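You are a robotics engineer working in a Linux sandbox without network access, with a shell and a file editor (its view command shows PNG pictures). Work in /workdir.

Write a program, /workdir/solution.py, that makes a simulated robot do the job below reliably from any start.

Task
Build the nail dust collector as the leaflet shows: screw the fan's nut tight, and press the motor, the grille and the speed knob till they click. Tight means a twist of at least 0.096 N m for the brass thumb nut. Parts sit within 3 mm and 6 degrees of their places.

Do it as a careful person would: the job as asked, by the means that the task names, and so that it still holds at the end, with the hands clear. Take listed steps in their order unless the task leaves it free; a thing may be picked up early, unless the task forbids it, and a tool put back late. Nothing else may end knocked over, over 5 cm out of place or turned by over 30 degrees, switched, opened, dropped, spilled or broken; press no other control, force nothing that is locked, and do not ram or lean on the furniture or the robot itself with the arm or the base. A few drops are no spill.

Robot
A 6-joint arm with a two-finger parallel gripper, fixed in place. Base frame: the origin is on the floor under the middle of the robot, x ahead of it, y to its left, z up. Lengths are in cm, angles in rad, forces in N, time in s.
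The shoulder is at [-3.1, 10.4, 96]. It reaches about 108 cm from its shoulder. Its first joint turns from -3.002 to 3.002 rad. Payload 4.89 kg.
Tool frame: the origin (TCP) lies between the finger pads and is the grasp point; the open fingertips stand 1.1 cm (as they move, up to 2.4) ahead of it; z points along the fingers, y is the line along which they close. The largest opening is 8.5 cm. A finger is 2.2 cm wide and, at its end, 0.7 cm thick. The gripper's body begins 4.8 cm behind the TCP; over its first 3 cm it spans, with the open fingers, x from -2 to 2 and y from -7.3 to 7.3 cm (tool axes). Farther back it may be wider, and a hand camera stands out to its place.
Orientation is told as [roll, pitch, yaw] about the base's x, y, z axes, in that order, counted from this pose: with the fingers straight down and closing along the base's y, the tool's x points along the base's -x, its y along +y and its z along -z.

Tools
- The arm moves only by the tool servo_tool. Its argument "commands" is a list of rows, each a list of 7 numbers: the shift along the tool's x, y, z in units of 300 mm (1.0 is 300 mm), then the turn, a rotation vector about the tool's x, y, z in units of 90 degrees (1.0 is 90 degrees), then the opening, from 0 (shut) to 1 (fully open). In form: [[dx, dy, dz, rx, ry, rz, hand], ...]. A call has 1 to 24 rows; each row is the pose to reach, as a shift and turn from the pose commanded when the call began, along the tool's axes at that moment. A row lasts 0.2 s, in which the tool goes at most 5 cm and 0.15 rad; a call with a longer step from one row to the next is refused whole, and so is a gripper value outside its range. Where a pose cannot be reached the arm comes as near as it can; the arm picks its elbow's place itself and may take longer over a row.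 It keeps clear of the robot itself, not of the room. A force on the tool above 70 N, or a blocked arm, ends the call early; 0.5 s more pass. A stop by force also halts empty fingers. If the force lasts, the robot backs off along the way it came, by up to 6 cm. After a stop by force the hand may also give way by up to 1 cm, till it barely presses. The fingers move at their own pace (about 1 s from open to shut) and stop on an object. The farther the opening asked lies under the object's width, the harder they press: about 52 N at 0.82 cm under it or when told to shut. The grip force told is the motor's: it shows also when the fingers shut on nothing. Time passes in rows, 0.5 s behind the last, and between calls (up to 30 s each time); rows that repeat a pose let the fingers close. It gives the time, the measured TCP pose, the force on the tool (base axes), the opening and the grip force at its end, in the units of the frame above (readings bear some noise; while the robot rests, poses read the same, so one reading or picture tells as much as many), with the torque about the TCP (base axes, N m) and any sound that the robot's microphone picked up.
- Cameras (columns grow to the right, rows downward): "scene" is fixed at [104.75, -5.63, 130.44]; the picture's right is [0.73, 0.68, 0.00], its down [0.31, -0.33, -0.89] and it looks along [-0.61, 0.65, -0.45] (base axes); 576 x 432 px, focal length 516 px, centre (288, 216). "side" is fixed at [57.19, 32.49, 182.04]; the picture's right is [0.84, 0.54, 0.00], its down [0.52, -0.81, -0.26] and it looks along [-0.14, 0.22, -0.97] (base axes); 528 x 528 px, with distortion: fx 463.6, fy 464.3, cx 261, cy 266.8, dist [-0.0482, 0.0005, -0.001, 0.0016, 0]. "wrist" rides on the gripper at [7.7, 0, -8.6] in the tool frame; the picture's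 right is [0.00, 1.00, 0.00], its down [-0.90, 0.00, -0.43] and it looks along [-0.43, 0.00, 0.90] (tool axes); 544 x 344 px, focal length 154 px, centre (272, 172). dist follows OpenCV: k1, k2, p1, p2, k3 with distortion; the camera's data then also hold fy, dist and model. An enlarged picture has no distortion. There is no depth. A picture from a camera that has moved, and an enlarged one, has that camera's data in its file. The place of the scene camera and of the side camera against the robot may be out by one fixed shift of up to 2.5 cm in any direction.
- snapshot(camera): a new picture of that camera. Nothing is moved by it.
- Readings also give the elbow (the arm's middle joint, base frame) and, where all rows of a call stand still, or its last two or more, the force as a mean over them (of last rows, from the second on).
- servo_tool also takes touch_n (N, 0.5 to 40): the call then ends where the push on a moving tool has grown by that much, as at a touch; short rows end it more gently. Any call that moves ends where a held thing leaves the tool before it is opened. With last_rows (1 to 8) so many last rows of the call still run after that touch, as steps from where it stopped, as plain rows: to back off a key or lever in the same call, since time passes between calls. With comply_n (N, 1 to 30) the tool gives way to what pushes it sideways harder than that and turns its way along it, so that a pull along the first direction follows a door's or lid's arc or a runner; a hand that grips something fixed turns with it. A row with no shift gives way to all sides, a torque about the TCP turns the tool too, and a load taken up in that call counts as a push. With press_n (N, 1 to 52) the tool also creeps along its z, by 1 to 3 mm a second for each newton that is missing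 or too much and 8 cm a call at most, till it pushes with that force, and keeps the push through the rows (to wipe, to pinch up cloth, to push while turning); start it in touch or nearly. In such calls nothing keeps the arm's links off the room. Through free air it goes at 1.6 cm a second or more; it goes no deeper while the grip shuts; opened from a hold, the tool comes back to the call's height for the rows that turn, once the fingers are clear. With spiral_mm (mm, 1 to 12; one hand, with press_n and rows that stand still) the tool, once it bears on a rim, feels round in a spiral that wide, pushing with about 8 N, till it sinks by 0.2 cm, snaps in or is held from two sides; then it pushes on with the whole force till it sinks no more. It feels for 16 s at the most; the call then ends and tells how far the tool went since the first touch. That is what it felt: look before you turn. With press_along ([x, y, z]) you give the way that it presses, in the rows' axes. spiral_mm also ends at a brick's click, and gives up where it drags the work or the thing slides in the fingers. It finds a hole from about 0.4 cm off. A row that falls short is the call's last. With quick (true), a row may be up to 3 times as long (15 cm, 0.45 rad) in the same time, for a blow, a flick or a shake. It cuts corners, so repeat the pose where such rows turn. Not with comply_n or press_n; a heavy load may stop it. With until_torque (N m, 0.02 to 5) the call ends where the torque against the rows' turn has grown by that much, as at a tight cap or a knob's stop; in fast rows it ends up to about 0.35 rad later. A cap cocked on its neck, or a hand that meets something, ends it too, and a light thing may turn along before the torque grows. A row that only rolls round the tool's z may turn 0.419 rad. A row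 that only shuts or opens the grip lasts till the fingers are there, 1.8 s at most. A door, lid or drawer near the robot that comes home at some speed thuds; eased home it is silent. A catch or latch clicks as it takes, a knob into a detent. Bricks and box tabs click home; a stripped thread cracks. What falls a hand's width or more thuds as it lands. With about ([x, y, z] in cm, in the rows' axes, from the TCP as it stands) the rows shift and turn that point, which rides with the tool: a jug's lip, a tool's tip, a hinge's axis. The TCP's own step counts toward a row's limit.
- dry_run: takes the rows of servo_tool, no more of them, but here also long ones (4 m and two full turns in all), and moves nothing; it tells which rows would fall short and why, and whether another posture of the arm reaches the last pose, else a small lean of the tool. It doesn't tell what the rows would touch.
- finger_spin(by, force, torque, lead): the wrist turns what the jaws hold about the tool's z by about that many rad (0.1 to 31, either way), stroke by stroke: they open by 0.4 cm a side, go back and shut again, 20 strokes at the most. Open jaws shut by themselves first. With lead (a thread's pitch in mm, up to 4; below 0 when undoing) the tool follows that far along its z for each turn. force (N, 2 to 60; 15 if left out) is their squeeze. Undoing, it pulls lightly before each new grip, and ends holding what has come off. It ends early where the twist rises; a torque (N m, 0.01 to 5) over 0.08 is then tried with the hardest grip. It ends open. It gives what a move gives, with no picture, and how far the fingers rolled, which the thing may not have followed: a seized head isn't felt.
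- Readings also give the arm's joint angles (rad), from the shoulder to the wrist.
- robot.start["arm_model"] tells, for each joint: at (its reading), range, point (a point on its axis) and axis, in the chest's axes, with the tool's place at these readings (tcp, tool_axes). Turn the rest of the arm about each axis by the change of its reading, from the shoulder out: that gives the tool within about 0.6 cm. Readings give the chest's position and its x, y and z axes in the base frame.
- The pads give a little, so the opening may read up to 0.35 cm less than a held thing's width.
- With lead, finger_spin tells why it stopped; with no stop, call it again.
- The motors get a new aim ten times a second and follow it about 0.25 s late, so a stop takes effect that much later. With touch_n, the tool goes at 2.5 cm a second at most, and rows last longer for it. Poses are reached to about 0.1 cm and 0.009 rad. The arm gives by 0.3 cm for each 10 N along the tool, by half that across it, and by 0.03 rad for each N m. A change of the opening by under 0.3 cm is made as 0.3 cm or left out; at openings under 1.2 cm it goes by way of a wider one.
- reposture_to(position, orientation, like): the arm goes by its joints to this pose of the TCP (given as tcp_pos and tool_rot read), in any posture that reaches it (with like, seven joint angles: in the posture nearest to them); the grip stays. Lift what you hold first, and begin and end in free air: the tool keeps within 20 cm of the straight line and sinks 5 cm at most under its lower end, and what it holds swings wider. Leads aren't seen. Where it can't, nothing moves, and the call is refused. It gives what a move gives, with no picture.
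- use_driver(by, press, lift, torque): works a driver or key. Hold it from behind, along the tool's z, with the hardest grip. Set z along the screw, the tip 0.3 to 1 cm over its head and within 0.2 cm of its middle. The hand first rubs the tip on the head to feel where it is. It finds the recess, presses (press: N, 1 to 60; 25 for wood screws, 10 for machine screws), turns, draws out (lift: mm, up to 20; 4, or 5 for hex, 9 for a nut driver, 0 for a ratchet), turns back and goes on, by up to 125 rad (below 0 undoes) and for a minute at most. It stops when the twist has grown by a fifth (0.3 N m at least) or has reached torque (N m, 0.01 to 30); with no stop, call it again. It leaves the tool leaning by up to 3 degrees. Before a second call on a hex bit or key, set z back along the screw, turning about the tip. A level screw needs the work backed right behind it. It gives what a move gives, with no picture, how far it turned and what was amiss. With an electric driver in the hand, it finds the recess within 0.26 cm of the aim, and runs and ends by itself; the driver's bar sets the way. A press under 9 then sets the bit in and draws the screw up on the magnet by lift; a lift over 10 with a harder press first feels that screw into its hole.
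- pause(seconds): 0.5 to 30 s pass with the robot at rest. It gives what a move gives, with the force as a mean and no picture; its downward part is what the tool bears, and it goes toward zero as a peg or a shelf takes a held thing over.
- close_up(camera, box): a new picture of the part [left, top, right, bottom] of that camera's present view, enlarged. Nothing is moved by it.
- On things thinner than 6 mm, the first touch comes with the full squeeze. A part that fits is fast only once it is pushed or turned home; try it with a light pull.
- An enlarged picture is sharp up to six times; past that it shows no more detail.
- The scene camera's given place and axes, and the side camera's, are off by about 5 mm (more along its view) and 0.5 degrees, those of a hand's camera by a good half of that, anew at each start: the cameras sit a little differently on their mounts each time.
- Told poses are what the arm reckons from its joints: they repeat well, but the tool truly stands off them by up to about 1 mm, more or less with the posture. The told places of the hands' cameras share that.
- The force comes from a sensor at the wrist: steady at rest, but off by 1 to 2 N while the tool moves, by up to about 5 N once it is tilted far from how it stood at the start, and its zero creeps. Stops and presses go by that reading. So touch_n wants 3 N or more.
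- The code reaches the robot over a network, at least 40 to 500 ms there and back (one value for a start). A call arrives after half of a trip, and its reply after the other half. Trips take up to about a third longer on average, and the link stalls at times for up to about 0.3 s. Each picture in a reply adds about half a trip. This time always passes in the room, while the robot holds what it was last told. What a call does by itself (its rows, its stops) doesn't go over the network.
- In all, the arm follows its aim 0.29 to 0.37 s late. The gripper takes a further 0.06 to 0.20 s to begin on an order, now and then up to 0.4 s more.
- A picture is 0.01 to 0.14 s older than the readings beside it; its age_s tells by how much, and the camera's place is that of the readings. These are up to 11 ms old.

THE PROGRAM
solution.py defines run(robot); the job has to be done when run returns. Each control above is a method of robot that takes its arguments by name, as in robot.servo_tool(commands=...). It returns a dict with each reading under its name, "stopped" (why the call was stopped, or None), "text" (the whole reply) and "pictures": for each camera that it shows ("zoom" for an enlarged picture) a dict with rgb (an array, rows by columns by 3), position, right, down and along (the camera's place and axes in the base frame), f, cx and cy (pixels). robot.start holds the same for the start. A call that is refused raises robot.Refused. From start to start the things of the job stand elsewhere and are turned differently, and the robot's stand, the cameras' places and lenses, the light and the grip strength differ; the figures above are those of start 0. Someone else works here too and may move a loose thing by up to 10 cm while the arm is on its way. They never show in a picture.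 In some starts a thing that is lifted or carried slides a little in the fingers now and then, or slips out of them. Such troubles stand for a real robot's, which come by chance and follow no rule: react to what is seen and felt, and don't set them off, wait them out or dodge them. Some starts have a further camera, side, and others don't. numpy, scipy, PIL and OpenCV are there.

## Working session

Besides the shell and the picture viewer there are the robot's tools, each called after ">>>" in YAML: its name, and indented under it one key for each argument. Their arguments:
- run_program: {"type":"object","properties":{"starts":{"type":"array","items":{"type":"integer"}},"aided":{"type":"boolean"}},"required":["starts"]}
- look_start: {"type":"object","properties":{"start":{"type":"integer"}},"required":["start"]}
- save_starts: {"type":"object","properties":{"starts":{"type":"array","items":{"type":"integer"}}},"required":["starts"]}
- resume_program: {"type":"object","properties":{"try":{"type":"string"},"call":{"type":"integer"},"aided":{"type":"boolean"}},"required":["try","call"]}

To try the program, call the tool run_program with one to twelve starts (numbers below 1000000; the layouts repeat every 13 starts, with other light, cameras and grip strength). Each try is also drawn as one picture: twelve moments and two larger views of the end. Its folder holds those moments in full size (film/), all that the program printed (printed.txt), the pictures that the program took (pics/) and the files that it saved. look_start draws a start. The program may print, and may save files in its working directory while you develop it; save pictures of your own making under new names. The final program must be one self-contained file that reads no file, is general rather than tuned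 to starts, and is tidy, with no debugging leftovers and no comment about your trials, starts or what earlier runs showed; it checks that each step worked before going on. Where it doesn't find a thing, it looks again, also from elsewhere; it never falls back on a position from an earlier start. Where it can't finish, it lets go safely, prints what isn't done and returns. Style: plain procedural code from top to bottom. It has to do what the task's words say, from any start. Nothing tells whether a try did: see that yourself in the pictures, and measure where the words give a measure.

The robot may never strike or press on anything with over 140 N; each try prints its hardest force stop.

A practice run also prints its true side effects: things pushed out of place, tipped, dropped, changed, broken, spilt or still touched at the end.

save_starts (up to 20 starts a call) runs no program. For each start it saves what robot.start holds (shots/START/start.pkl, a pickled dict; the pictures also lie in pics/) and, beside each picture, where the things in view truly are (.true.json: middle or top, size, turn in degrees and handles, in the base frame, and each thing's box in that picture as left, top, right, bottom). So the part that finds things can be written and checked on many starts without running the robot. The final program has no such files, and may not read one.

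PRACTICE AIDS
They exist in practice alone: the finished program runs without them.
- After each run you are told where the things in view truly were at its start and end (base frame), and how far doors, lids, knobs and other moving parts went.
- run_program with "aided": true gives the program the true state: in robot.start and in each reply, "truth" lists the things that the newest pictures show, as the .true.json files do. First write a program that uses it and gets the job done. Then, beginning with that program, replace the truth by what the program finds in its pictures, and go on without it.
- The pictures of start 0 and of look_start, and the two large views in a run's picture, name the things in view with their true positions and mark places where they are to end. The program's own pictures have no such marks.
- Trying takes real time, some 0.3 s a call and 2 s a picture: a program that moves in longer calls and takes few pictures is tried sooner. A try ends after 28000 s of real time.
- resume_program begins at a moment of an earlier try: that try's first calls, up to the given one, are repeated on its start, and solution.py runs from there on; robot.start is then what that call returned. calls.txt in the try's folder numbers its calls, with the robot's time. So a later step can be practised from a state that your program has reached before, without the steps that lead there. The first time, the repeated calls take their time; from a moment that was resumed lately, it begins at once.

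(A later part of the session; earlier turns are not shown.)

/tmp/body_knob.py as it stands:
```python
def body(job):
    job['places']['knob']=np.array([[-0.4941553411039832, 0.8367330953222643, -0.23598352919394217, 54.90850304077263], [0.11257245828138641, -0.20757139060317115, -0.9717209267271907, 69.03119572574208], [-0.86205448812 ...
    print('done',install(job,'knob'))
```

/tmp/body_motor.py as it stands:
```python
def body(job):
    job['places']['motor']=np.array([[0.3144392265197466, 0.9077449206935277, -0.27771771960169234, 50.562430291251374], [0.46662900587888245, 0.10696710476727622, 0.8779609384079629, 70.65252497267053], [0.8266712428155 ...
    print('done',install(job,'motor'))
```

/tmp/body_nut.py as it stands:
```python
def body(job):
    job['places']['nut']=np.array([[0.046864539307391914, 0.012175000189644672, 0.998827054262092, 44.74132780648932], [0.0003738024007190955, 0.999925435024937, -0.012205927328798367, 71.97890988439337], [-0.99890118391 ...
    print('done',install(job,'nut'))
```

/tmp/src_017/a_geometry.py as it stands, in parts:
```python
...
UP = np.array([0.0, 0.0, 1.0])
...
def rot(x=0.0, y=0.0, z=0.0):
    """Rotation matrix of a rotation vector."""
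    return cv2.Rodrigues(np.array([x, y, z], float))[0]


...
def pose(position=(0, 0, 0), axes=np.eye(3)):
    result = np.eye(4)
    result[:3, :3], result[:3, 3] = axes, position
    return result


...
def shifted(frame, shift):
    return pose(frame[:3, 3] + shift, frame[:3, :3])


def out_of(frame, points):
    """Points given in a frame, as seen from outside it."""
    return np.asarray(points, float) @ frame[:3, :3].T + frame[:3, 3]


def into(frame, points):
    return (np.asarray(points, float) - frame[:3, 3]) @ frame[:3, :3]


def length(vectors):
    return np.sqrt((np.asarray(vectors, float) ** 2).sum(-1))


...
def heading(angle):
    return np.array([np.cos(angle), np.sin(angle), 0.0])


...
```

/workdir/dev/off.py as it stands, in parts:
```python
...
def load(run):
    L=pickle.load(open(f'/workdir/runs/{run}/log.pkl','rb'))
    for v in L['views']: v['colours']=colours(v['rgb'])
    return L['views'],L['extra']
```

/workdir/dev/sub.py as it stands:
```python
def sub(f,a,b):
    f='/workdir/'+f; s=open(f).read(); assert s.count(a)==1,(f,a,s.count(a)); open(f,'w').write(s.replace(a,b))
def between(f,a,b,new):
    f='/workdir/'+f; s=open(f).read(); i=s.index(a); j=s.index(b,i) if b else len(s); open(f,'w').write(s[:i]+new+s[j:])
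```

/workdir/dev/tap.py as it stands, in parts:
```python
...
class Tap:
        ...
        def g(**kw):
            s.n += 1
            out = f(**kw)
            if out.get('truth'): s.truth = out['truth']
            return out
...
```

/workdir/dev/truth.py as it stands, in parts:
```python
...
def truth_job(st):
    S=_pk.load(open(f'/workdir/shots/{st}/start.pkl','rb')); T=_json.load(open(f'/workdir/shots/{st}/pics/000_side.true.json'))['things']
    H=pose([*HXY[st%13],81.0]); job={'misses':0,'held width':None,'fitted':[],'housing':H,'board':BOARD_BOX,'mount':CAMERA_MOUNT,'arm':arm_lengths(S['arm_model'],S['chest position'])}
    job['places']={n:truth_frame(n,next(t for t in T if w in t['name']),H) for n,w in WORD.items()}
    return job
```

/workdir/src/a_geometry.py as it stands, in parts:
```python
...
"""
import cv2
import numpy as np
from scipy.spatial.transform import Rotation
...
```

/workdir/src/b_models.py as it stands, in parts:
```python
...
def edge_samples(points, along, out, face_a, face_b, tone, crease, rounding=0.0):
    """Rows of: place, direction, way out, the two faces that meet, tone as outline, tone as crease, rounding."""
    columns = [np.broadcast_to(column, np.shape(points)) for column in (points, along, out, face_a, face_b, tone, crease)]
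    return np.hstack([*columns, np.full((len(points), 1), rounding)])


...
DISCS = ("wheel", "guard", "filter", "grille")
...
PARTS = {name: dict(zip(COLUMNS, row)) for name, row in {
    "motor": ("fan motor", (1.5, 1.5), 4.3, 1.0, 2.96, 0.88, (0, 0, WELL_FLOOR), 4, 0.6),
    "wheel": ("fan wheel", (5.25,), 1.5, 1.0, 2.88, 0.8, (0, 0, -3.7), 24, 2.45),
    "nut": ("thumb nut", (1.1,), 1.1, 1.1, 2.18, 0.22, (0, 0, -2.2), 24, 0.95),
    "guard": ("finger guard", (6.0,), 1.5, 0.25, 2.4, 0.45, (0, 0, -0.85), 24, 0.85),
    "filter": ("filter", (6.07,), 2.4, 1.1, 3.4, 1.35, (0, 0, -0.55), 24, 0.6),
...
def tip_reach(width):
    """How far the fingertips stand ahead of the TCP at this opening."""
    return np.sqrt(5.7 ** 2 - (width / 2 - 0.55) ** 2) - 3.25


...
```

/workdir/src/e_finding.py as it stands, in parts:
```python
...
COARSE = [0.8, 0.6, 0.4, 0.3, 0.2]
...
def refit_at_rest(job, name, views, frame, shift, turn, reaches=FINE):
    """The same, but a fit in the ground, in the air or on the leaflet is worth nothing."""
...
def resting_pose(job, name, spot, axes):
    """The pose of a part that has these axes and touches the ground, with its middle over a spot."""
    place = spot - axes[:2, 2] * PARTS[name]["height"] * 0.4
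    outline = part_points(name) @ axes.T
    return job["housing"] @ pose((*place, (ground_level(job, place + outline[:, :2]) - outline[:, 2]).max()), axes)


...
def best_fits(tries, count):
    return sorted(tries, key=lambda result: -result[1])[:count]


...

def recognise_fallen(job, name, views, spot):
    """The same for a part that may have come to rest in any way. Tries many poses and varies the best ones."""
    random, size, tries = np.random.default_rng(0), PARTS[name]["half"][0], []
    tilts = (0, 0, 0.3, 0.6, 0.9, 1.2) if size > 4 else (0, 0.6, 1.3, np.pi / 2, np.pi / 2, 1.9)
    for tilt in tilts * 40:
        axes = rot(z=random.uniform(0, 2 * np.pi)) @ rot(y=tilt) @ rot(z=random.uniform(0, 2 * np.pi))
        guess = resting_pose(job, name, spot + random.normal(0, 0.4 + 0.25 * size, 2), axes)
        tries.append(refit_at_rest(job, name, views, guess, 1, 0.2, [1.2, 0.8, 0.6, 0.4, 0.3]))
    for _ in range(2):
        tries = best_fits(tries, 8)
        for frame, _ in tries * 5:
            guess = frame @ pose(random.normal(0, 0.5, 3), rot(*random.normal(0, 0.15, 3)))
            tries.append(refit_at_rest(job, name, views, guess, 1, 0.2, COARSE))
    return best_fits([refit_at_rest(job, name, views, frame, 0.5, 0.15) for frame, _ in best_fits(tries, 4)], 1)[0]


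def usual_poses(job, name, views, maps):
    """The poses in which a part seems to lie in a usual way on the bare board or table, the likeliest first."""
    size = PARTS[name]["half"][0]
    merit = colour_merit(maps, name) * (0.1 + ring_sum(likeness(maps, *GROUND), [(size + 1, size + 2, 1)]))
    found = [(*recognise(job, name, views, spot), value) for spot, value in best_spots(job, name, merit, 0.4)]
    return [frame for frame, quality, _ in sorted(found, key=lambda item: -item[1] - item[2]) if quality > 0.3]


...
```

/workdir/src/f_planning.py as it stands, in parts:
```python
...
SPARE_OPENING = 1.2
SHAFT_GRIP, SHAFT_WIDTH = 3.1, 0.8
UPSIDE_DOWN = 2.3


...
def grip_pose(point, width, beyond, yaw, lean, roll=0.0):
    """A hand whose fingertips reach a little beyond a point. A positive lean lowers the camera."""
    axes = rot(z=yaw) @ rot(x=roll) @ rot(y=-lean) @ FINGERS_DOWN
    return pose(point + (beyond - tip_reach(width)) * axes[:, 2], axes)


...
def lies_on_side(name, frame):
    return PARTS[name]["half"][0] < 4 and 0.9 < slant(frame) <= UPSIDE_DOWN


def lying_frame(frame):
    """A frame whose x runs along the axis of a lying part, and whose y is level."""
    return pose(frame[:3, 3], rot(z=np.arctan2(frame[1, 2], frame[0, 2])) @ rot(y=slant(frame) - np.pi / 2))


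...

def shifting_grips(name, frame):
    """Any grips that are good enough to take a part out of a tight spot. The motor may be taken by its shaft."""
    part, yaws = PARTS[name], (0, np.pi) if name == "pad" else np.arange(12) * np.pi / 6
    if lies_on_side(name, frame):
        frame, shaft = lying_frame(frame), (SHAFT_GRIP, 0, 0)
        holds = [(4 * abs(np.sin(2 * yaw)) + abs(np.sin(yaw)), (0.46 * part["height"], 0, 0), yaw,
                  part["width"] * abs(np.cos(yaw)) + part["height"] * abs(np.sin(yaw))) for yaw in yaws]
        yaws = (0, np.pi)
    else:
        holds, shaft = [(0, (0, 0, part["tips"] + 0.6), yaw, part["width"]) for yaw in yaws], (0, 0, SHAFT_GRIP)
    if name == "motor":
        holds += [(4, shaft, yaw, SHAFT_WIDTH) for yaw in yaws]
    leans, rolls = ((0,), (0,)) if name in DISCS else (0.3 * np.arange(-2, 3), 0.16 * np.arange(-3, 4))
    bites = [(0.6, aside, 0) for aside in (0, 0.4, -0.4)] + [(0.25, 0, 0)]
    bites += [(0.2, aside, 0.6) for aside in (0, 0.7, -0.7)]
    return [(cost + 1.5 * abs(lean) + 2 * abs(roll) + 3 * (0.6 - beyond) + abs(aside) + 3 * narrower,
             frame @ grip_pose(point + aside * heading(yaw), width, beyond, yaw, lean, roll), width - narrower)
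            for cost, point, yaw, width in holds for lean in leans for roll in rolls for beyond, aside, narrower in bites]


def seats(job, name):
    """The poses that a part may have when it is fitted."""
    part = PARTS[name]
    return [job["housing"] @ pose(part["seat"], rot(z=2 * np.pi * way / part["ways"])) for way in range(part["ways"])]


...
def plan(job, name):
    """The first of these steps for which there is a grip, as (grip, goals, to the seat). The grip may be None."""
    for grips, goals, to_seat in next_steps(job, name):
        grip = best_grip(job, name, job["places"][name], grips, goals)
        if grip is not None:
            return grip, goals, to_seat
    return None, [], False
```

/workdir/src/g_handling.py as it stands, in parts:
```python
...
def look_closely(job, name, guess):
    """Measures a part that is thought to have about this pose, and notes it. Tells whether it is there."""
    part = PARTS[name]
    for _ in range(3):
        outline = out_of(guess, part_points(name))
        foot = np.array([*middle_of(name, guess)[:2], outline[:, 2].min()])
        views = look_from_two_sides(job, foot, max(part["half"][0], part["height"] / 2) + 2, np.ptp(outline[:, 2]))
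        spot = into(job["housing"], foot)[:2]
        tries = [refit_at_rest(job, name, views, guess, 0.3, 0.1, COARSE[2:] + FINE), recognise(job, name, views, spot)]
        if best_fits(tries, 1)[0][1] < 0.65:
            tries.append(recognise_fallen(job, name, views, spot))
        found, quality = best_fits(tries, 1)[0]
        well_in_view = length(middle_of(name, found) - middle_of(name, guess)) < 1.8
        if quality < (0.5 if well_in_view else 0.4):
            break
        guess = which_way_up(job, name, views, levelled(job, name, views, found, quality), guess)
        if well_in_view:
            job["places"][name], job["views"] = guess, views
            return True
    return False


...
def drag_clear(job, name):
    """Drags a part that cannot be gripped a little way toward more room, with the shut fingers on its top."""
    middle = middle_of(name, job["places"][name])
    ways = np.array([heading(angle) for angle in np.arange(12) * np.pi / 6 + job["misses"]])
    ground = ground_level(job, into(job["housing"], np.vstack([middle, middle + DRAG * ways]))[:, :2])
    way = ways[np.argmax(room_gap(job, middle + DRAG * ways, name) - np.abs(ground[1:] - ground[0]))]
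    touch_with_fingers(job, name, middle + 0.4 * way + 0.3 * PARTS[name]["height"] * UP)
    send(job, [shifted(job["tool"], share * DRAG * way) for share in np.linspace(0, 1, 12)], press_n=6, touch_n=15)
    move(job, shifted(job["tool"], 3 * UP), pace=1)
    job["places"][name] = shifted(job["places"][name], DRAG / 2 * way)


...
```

View /workdir/v/a.png

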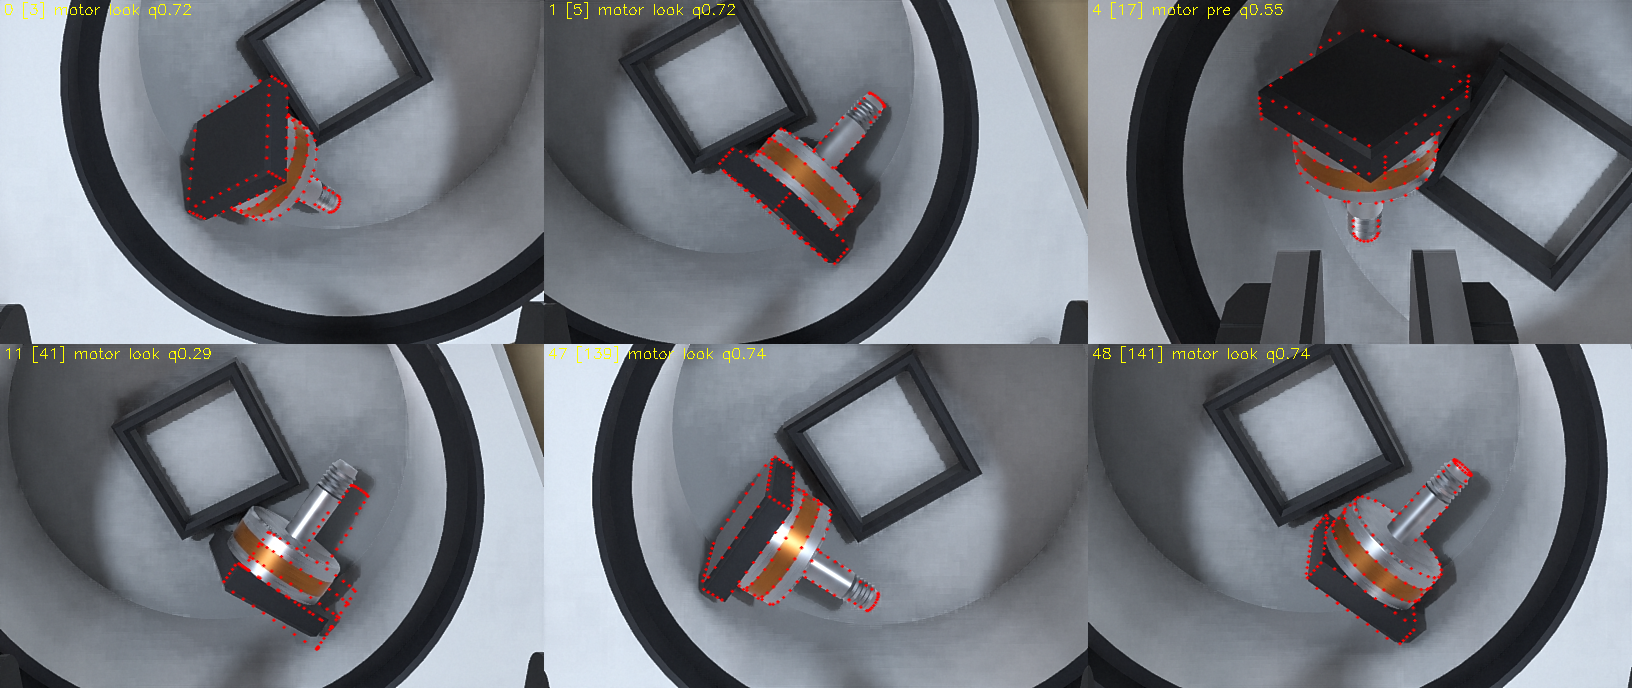

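```bash
cd /workdir && python3 - <<'E'
exec(open('dev/sub.py').read())
f='src/f_planning.py'
between(f,'def shifting_grips','def seats','''def clears_body(motor, tool):
    """Whether fingers that come down on the motor's shaft pass its body."""
    edges = out_of(tool, [(x, 0, tip_reach(SHAFT_WIDTH) - back) for back in (0, 2) for x in (-1.1, 1.1)])
    return into(motor, np.vstack([edges, edges[:2] + 1.5 * UP]))[:, 2].min() > MOTOR_BODY + 0.15


def shifting_grips(name, frame):
    """Any grips that are good enough to take a part out of a tight spot.
    The motor may also be taken by its shaft, or by the two faces of its body."""
    part, yaws = PARTS[name], (0, np.pi) if name == "pad" else np.arange(12) * np.pi / 6
    if lies_on_side(name, frame):
        base = lying_frame(frame)
        holds = [(4 * abs(np.sin(2 * yaw)) + abs(np.sin(yaw)), (0.46 * part["height"], 0, 0), yaw,
                  part["width"] * abs(np.cos(yaw)) + part["height"] * abs(np.sin(yaw))) for yaw in yaws]
        others = [(4, (SHAFT_GRIP, 0, 0), yaw, SHAFT_WIDTH) for yaw in (0, np.pi)]
        others += [(3, (MOTOR_BODY / 2, 0, 1.15), yaw, MOTOR_BODY) for yaw in (np.pi / 2, -np.pi / 2)]
    else:
        base = frame
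        holds = [(0, (0, 0, part["tips"] + 0.6), yaw, part["width"]) for yaw in yaws]
        others = [(4, (0, 0, SHAFT_GRIP), yaw, SHAFT_WIDTH) for yaw in yaws]
    leans, rolls = ((0,), (0,)) if name in DISCS else (0.3 * np.arange(-2, 3), 0.16 * np.arange(-3, 4))
    grips = []
    for (cost, point, yaw, width), lean, roll, (beyond, aside, narrower) in itertools.product(
            holds + others * (name == "motor"), leans, rolls, BITES):
        tool = base @ grip_pose(point + aside * heading(yaw), width, beyond, yaw, lean, roll)
        cost += 1.5 * abs(lean) + 2 * abs(roll) + 3 * (0.6 - beyond) + abs(aside) + 3 * narrower
        if width != SHAFT_WIDTH or clears_body(frame, tool):
            grips.append((cost, tool, width - narrower))
    return grips


''')
sub(f,'''SHAFT_GRIP, SHAFT_WIDTH = 3.1, 0.8
UPSIDE_DOWN = 2.3
''','''MOTOR_BODY, SHAFT_GRIP, SHAFT_WIDTH = 1.89, 3.25, 0.8
UPSIDE_DOWN = 2.3

# How far the fingertips reach beyond the middle of a grip, how far they stand aside, and how much less they open.
BITES = ((0.6, 0, 0), (0.6, 0.4, 0), (0.6, -0.4, 0), (0.25, 0, 0), (0.2, 0, 0.6), (0.2, 0.7, 0.6), (0.2, -0.7, 0.6))
''')
sub('src/a_geometry.py','import cv2\n','import itertools\n\nimport cv2\n')
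f='src/e_finding.py'
between(f,'def recognise_fallen','def usual_poses','''def recognise_fallen(job, name, views, spot, hints=()):
    """The same for a part that may have come to rest in any way. Tries many poses, and varies the best ones
    and those that are hinted at."""
    random, size, tries = np.random.default_rng(0), PARTS[name]["half"][0], []
    tilts = (0, 0, 0.3, 0.6, 0.9, 1.2) if size > 4 else (0, 0.6, 1.3, np.pi / 2, np.pi / 2, 1.9)
    for tilt in tilts * 40:
        axes = rot(z=random.uniform(0, 2 * np.pi)) @ rot(y=tilt) @ rot(z=random.uniform(0, 2 * np.pi))
        guess = resting_pose(job, name, spot + random.normal(0, 0.4 + 0.25 * size, 2), axes)
        tries.append(refit_at_rest(job, name, views, guess, 1, 0.2, [1.2, 0.8, 0.6, 0.4, 0.3]))
    for _ in range(2):
        tries = best_fits(tries, 8)
        for frame in [frame for frame, _ in tries] * 5 + list(hints) * 25:
            guess = frame @ pose(random.normal(0, 0.5, 3), rot(*random.normal(0, 0.15, 3)))
            tries.append(refit_at_rest(job, name, views, guess, 1, 0.2, COARSE))
    return best_fits([refit_at_rest(job, name, views, frame, 0.5, 0.15) for frame, _ in best_fits(tries, 4)], 1)[0]


''')
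f='src/g_handling.py'
sub(f,'tries.append(recognise_fallen(job, name, views, spot))','tries.append(recognise_fallen(job, name, views, spot, [guess]))')
sub(f,'''    ways = np.array([heading(angle) for angle in np.arange(12) * np.pi / 6 + job["misses"]])
''','''    ways = np.array([heading(angle) for angle in np.arange(5) * 2 * np.pi / 5 + job["misses"]])
''')
E
cat > /tmp/mcw.py <<'E'
exec(open('/workdir/dev/off.py').read()); exec(open('/workdir/dev/truth.py').read())
R=np.random.default_rng(0); out=[]
V,E=load('027_start52'); job=truth_job(52); job['housing']=E['H']
for n in (5,14,73,107,168):
    job['places']['motor']=next(v['F'] for v in V if v['n']==n); g=plan(job,'motor')[0]; print(n,g and (round(g[1],2),round(np.degrees(np.arccos(-g[0][2,2])))))
k=0
while k<60:
    job=truth_job(int(R.integers(13))); a=R.uniform(0,6.28); r=R.uniform(1,4); tilt,roll=[(np.pi/2,0),(1.95,np.pi/4),(1.3,0),(1.75,R.uniform(0,1))][R.integers(4)]
    F=resting_pose(job,'motor',r*heading(a)[:2]*0,rot(z=R.uniform(0,6.28))@rot(y=tilt)@rot(z=roll)); F=shifted(F,r*heading(a)+(0.4*(r<3))*UP)
    P=into(job['housing'],out_of(F,np.vstack([[(x,y,z) for x in(-1.5,1.5) for y in(-1.5,1.5) for z in (0,.7)],[(0,0,4.3)]])))
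    if length(P[:,:2]).max()>5.67: continue
    k+=1; job['places']['motor']=F; g=plan(job,'motor')[0]; out.append(f"{r:.1f}:{'NONE' if g is None else round(g[1],1)}")
print(' '.join(sorted(out)))
E
OMP_NUM_THREADS=1 python3 /tmp/mcw.py; python3 dev/mkres.py 021_start52 0 0 /tmp/body_motor.py
```

```text
5 (1.89, 18)
14 (1.89, 19)
73 (1.29, 19)
107 (1.29, 17)
168 (1.29, 36)
1.0:3.0 1.1:3.0 1.1:3.0 1.2:3.0 1.2:3.0 1.2:3.0 1.2:3.0 1.2:3.0 1.3:3.0 1.3:3.0 1.3:3.0 1.4:3.0 1.4:3.0 1.4:3.0 1.4:3.0 1.5:3.0 1.6:3.0 1.7:3.0 1.7:3.0 1.8:1.9 1.9:3.0 2.3:1.9 2.3:3.0 2.4:3.0 2.4:3.0 2.4:3.0 2.5:0.8 2.5:3.0 2.5:3.0 2.6:1.9 2.6:3.0 2.6:3.0 2.7:1.9 2.7:1.9 2.8:1.9 2.8:3.0 2.9:0.8 2.9:3.0 3.0:0.8 3.0:1.9 3.0:3.0 3.2:1.9 3.2:3.7 3.3:1.9 3.3:1.9 3.4:0.8 3.4:1.3 3.4:1.9 3.4:1.9 3.4:1.9 3.5:1.9 3.5:1.9 3.6:1.3 3.7:1.3 3.7:1.9 3.7:1.9 3.7:1.9 3.9:1.3 4.0:1.3 4.0:1.3
```

>>> resume_program:
  try: "021_start52"
  call: 80
  aided: true

```text
start 52: the program ran to its end; ended at 432 s after 79 calls; force stops 0; side effects: none; picture: runs/028_start52/film.png
truly, at the start (base frame, cm): fan wheel middle [17.2, 53.7, 75.5], turned 59.0 degrees; finger guard middle [73.8, 74.2, 75.5], turned -142.0 degrees; pleated filter middle [26.1, 73.0, 76.0], turned -57.0 degrees; wrist pad middle [36.9, 51.1, 76.0], turned -148.0 degrees; fan motor middle [51.3, 45.2, 76.1], turned -123.0 degrees; brass thumb nut middle [57.7, 53.0, 75.3], turned 67.0 degrees; top grille middle [71.6, 51.8, 75.9], turned 50.0 degrees; speed knob middle [60.3, 66.6, 75.7], turned 88.0 degrees; brown parts board middle [47.0, 63.5, 74.4], turned 0.0 degrees
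truly, at the end (base frame, cm): fan wheel middle [17.2, 53.7, 75.5], turned 59.0 degrees; finger guard middle [73.8, 74.2, 75.5], turned -142.0 degrees; pleated filter middle [26.1, 73.0, 76.0], turned -57.0 degrees; wrist pad middle [36.9, 51.1, 76.0], turned -148.0 degrees; fan motor middle [47.0, 70.7, 77.6], turned -91.0 degrees; brass thumb nut middle [57.7, 53.0, 75.3], turned 67.0 degrees; top grille middle [71.6, 51.8, 75.9], turned 50.0 degrees; speed knob middle [60.3, 66.6, 75.7], turned 88.0 degrees; dust collector housing middle [47.0, 68.4, 78.4], turned 0.0 degrees; brown parts board middle [47.0, 63.5, 74.4], turned 0.0 degrees; dust collector leaflet middle [36.0, 94.4, 87.3], turned -6.0 degrees
done True 78
```

```bash
cd /workdir; cat $(ls -d runs/*_start52 | tail -1)/dev.txt | cut -c1-170 | head -40; python3 dev/mkres.py 021_start47 2 1 /tmp/body_nut.py
```

```text
housing [46.958 70.644 80.977] 0.00619996027874301
[5] motor look True q0.72 at [ 3.61 -0.01 -3.49] slant 1.96 ('err', array([-0.04, -0.05, -0.04]), 114)
  plan lean 18 roll 0.6 w 1.89 REST
  [10] pick ok preq 0.79 w 2.0
  [13] hand q0.31 [0.04 0.04 0.01] [-0.018  0.01   0.06 ]
  [15] touch  [-15.66 -13.77  -4.28] F [-1.1  0.   2.5]
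[21] motor look True q0.81 at [-16.85 -14.04  -4.74] slant 1.56 ('err', array([-0.05, -0.09, -0.05]), 90)
  plan lean 28 roll 1.7 w 2.96 REST
  [26] pick ok preq 0.79 w 2.92
  [29] hand q0.77 [-0.03  0.02 -0.03] [ 0.005 -0.031 -0.   ]
  [31] touch  [  3.6  -17.55  -6.09] F [-0.1 -2.2  3.3]
[37] motor look True q0.84 at [  3.46 -17.58  -6.19] slant 0.00 ('err', array([-0.07, -0.02,  0.04]), 0)
  plan lean 0 roll -0.6 w 2.96 final
  [42] pick ok preq 0.79 w 3.01
    [43] servo12  e=[  2.03 -10.16   0.01] a=0.608 F=[-0.3 -0.6  0.7] w=0.0 heard: thud | stopped in row 7: the held thing left the tool; the commanded pose is now the me
  [43] touch LOST [  1.94 -10.15   3.31] F [-0.3 -0.6  0.7]
[48] motor look False q0.19 at [ 3.07 -8.99 -0.55] slant 0.59 ('err', array([-0.34,  5.1 ,  5.32]), 0)
[54] survey3 motor #0 [  2.76 -15.12  -6.12] 0.05
[58] motor look True q0.84 at [  2.78 -15.14  -6.19] slant 0.00 ('err', array([-0.07,  0.02,  0.04]), 0)
  plan lean 0 roll -0.9 w 2.96 final
  [63] pick ok preq 0.83 w 2.92
  [66] hand q0.86 [-0.02  0.01  0.02] [-0.001 -0.006 -0.017]
  [68] touch  [ 0.04  0.02 -5.18] F [-0.3  0.5 -0.9]
  [69] press 7  [ 0.04  0.   -5.45] F [1.2 1.  3.6]
  [70] press 20  [ 0.04  0.01 -5.47] F [ 0.   0.4 16.9]
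    [71] servo5 {'press_n': 36} e=[ 0.    0.02 -0.1 ] a=0.006 F=[-1.2  0.2 31.4] w=2.92 heard: snap
  [71] press 36  [ 0.06  0.04 -5.57] F [-1.2  0.2 31.4]
[78] motor look True q0.70 at [-0.01 -0.01 -5.59] slant 0.00 ('err', array([-0.05, -0.06, -0.07]), 0)
done True
END [47.0, 68.4, 78.4]0.0 motor[ 0.    0.02 -3.4 ]0 wheel[-29.8  -16.98  -5.5 ]0 nut[ 10.7  -17.68  -5.7 ]0 guard[26.8   3.52 -5.5 ]0 filter[-20.9    2.32  -5.  ]0 grille
```

>>> resume_program:
  try: "021_start47"
  call: 187
  aided: true

```text
start 47: the program ran to its end; ended at 878 s after 113 calls; force stops 0; side effects: none; picture: runs/029_start47/film.png
truly, at the start (base frame, cm): fan wheel middle [15.8, 54.5, 75.5], turned 45.0 degrees; finger guard middle [76.2, 73.5, 75.5], turned 16.0 degrees; pleated filter middle [20.9, 78.8, 76.0], turned -89.0 degrees; wrist pad middle [40.5, 57.3, 76.0], turned 3.0 degrees; fan motor middle [57.1, 54.9, 76.3], turned 59.0 degrees; brass thumb nut middle [38.4, 52.2, 75.0], turned 26.0 degrees; top grille middle [73.7, 56.3, 75.9], turned -66.0 degrees; speed knob middle [51.0, 60.4, 75.7], turned 150.0 degrees; wrist cushion middle [-20.3, 70.9, 75.9], turned 2.0 degrees
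truly, at the end (base frame, cm): fan wheel middle [46.9, 75.9, 78.1], turned 47.0 degrees; finger guard middle [76.2, 73.5, 75.5], turned 16.0 degrees; pleated filter middle [20.9, 78.8, 76.0], turned -89.0 degrees; wrist pad middle [40.5, 57.3, 76.0], turned 3.0 degrees; fan motor middle [47.0, 75.7, 77.6], turned 91.0 degrees; brass thumb nut middle [47.0, 75.7, 79.4], turned -44.0 degrees; top grille middle [73.7, 56.3, 75.9], turned -66.0 degrees; speed knob middle [51.0, 60.4, 75.7], turned 150.0 degrees; dust collector housing middle [47.0, 73.4, 78.4], turned 0.0 degrees; brown parts board middle [47.0, 68.5, 74.4], turned 0.0 degrees; dust collector leaflet middle [54.1, 101.5, 87.3], turned 7.0 degrees
done True 112
```

```bash
cd /workdir && cat $(ls -d runs/*_start47 | tail -1)/dev.txt | cut -c1-170 | head -50
```

```text
housing [47.033 75.692 80.987] 0.0001999999986666667
[6] nut look True q0.77 at [-2.29 -3.71 -2.15] slant 1.52 ('err', array([ 0.1 , -0.03,  0.06]), 88)
  plan lean 25 roll -0.8 w 0.5000000000000003 REST
  [11] pick FAILED preq 0.75 w 1.68
[16] nut look True q0.77 at [-2.25 -3.74 -2.16] slant 1.53 ('err', array([0.03, 0.05, 0.15]), 88)
  plan lean 25 roll -0.8 w 0.5000000000000003 REST
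  [21] pick FAILED preq 0.74 w 1.64
[26] nut look True q0.77 at [-2.23 -3.74 -2.14] slant 1.53 ('err', array([0.05, 0.04, 0.17]), 89)
  plan lean 25 roll 2.3 w 0.5000000000000006 REST
  [33] pick FAILED preq 0.80 w 1.68
[38] nut look True q0.77 at [-2.45 -3.73 -2.16] slant 1.53 ('err', array([0.04, 0.05, 0.15]), 88)
  plan lean 25 roll -0.8 w 0.5000000000000003 REST
  [44] DRAG nut tool [-1.47 -0.55  3.53]
[48] nut look True q0.71 at [-2.37 -3.25 -2.18] slant 1.54 ('err', array([ 0.01, -0.06,  0.02]), 88)
  plan lean 17 roll -0.8 w 0.5000000000000003 REST
  [54] pick ok preq 0.65 w 1.12
  [57] hand q0.62 [-0.07 -0.15  0.25] [-0.155 -0.016  0.025]
  [59] touch  [-23.57 -18.05  -5.29] F [0.1 0.6 0.6]
[65] nut look True q0.81 at [-23.6  -18.07  -5.1 ] slant 1.56 ('err', array([ 0.01,  0.04, -0.01]), 90)
  plan lean 33 roll -1.3 w 2.18 REST
  [70] pick ok preq 0.55 w 2.12
  [73] hand q0.66 [-0.12  0.02  0.14] [-0.004 -0.048 -0.007]
  [75] touch  [-27.38 -18.59  -6.29] F [ 0.3 -0.3 -1. ]
[81] nut look True q0.83 at [-27.33 -18.51  -6.16] slant 0.00 ('err', array([ 0.01, -0.03,  0.07]), 0)
  plan lean 0 roll 0.1 w 2.18 final
  [86] pick ok preq 0.78 w 2.12
  [89] hand q0.72 [0.01 0.   0.02] [ 0.002 -0.01  -0.   ]
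  [91] touch  [ 0.01  0.02 -1.35] F [-0.1 -0.5  0.2]
[98] nut look True q0.78 at [ 0.   -0.   -1.39] slant 0.00 ('err', array([ 0.04, -0.01,  0.05]), 0)
  [101] spin tips [ 0.03  -0.02  -1.273] fingers rolled: 12.497 | strokes: 6
  [103] spin tips [ 0.01  -0.03  -1.523] fingers rolled: 12.497 | strokes: 6
  [105] spin tips [ 0.01   0.01  -1.883] fingers rolled: 10.577 | strokes: 6 | stopped: the twist at the wrist rose to the torque asked for
  [107] spin tips [ 0.01   0.01  -1.783] fingers rolled: 0.017 | strokes: 2 | stopped: the twist at the wrist rose to the torque asked for
[112] nut look True q0.81 at [-0.   -0.   -2.11] slant 0.00 ('err', array([ 0.03, -0.01,  0.03]), 0)
done True
END [47.0, 73.4, 78.4]0.0 motor[ 0.    0.02 -3.4 ]0 wheel[-0.1   0.22 -2.9 ]0 nut[ 0.    0.02 -1.6 ]0 guard[29.2  -2.18 -5.5 ]0 filter[-26.1    3.12  -5.  ]0 grille[ 26.7
```

```bash
cd /workdir; python3 dev/mkres.py 021_start45 6 2 /tmp/body_knob.py
```

```text
(no output)
```

>>> resume_program:
  try: "021_start45"
  call: 342
  aided: true

```text
start 45: the program ran to its end; ended at 968 s after 58 calls; force stops 0; side effects: none; picture: runs/030_start45/film.png
truly, at the start (base frame, cm): fan wheel middle [18.8, 45.5, 75.5], turned 50.0 degrees; finger guard middle [71.0, 66.5, 75.5], turned 0.0 degrees; pleated filter middle [22.6, 69.9, 76.0], turned 80.0 degrees; wrist pad middle [35.8, 46.0, 76.0], turned -157.0 degrees; fan motor middle [58.2, 48.0, 76.3], turned -79.0 degrees; brass thumb nut middle [57.0, 42.5, 75.1], turned 143.0 degrees; top grille middle [75.7, 48.7, 75.9], turned -38.0 degrees; speed knob middle [50.8, 46.2, 75.7], turned 115.0 degrees; dust collector housing middle [47.0, 63.4, 78.4], turned 0.0 degrees; brown parts board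 middle [47.0, 58.5, 74.4], turned 0.0 degrees
truly, at the end (base frame, cm): fan wheel middle [47.0, 65.8, 78.1], turned 35.0 degrees; finger guard middle [47.0, 65.7, 80.8], turned 0.0 degrees; pleated filter middle [47.0, 65.7, 81.6], turned 65.0 degrees; wrist pad middle [35.8, 46.0, 76.0], turned -157.0 degrees; fan motor middle [47.0, 65.7, 77.6], turned -180.0 degrees; brass thumb nut middle [47.0, 65.7, 79.4], turned 45.0 degrees; top grille middle [47.0, 65.7, 82.1], turned -22.0 degrees; speed knob middle [55.2, 70.7, 82.0], turned 90.0 degrees; dust collector housing middle [47.0, 63.4, 78.4], turned 0.0 degrees; dust collector leaflet middle [56.0, 91.6, 87.3], turned 3.0 degrees; brown parts board middle [47.0, 58.5, 74.4], turned 0.0 degrees
done True 57
```

```bash
cd /workdir && cat $(ls -d runs/*_start45 | tail -1)/dev.txt | cut -c1-150 | head -40; awk 'length>120{print FILENAME": "FNR": "length}' src/*.py
```

```text
housing [47.004 65.727 81.057] -0.003299994010503261
[5] knob look True q0.64 at [7.9  3.38 1.05] slant 1.57 ('err', array([-0.01,  0.06,  0.11]), 90)
  plan lean 17 roll 0.9 w 1.3000000000000003 REST
  [10] pick ok preq 0.84 w 1.88
  [13] hand q0.87 [ 0.09 -0.01 -0.15] [-0.    -0.    -0.008]
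  [15] touch  [-23.55  -1.49  -5.02] F [-0.4  0.8  0.2]
[21] knob look True q0.75 at [-23.53  -1.41  -5.23] slant 1.57 ('err', array([-0.05,  0.08,  0.03]), 90)
  plan lean 33 roll -1.2 w 2.1 REST
  [26] pick ok preq 0.79 w 2.04
  [29] hand q0.81 [-0.07  0.02  0.02] [-0.    -0.008 -0.   ]
  [31] touch  [-25.39 -16.67  -6.2 ] F [-1.2 -0.2  0.8]
[37] knob look True q0.89 at [-25.36 -16.67  -6.21] slant 0.00 ('err', array([-0.01,  0.04,  0.1 ]), 0)
  plan lean 0 roll -0.0 w 2.1 final
  [42] pick ok preq 0.77 w 2.04
  [45] hand q0.87 [-0.06  0.02  0.05] [0.002 0.001 0.   ]
  [47] touch  [8.28 5.08 0.91] F [-0.5 -0.1 -0.4]
  [48] press 7  [8.21 5.03 0.12] F [-0.9  0.7  2.4]
  [49] press 20  [8.23 5.04 0.1 ] F [-1.9  1.5 17.1]
    [50] servo5 {'press_n': 36} e=[-0.04  0.   -0.1 ] a=0.007 F=[-1.8  3.2 31.7] w=2.04 heard: snap
  [50] press 36  [ 8.2   5.06 -0.  ] F [-1.8  3.2 31.7]
[57] knob look True q0.80 at [ 8.19  5.02 -0.02] slant 0.00 ('err', array([ 0.01,  0.02, -0.01]), 0)
done True
END [47.0, 63.4, 78.4]0.0 motor[ 0.    0.02 -3.4 ]0 wheel[ 0.    0.12 -2.9 ]0 nut[ 0.    0.02 -1.6 ]0 guard[ 0.    0.02 -0.2 ]0 filter[0.   0.02 0.6 ]
src/b_models.py: 13: 122
```

```bash
cd /workdir && python3 - <<'E'
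exec(open('dev/sub.py').read())
sub('src/b_models.py','''    columns = [np.broadcast_to(column, np.shape(points)) for column in (points, along, out, face_a, face_b, tone, crease)]
    return np.hstack([*columns, np.full((len(points), 1), rounding)])''','''    columns = [np.broadcast_to(column, np.shape(points)) for column in (along, out, face_a, face_b, tone, crease)]
    return np.hstack([points, *columns, np.full((len(points), 1), rounding)])''')
import glob
for f in sorted(glob.glob('src/*.py')):
    s=open(f).read().rstrip()+'\n'
    open(f,'w').write(s if f.endswith('h_job.py') else s+'\n\n')
E
./build.sh; python3 - <<'E'
import ast,re,collections
s=open('/workdir/solution.py').read(); T=ast.parse(s)
defs=[n.name for n in T.body if isinstance(n,ast.FunctionDef)]+[x.id for n in T.body if isinstance(n,ast.Assign) for t in n.targets for x in ast.walk(t) if isinstance(x,ast.Name)]
used=collections.Counter(n.id for n in ast.walk(T) if isinstance(n,ast.Name) and isinstance(n.ctx,ast.Load))
print('unused',[d for d in defs if not used[d]],'dups',[d for d,c in collections.Counter(defs).items() if c>1])
import builtins
for f in T.body:
    if isinstance(f,ast.FunctionDef):
        st={n.id for n in ast.walk(f) if isinstance(n,ast.Name) and isinstance(n.ctx,ast.Store)}|{a.arg for n in ast.walk(f) if isinstance(n,ast.arguments) for a in n.args+[x for x in (n.vararg,n.kwarg) if x]}|{n.name for n in ast.walk(f) if isinstance(n,(ast.FunctionDef,ast.ExceptHandler)) and n is not f}
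        ld={n.id for n in ast.walk(f) if isinstance(n,ast.Name) and isinstance(n.ctx,ast.Load)}
        u=st-ld-{'_'}; m=ld-st-set(defs)-set(dir(builtins))-{'np','cv2','Rotation','itertools'}; sh=st&set(defs)
        if u or m or sh: print(f.name,'unused',u,'missing',m,'shadows',sh)
print(len(s.splitlines()),'lines; triple blanks',len(re.findall(r'\n\n\n\n',s)),'max len',max(map(len,s.splitlines())))
E
cp solution.py /tmp/final_a.py; ./b.sh
```

```text
unused ['run'] dups []
block unused {'i'} missing set() shadows set()
arm_lengths unused {'wrist'} missing set() shadows set()
move unused set() missing {'pace'} shadows set()
1527 lines; triple blanks 1 max len 120
```

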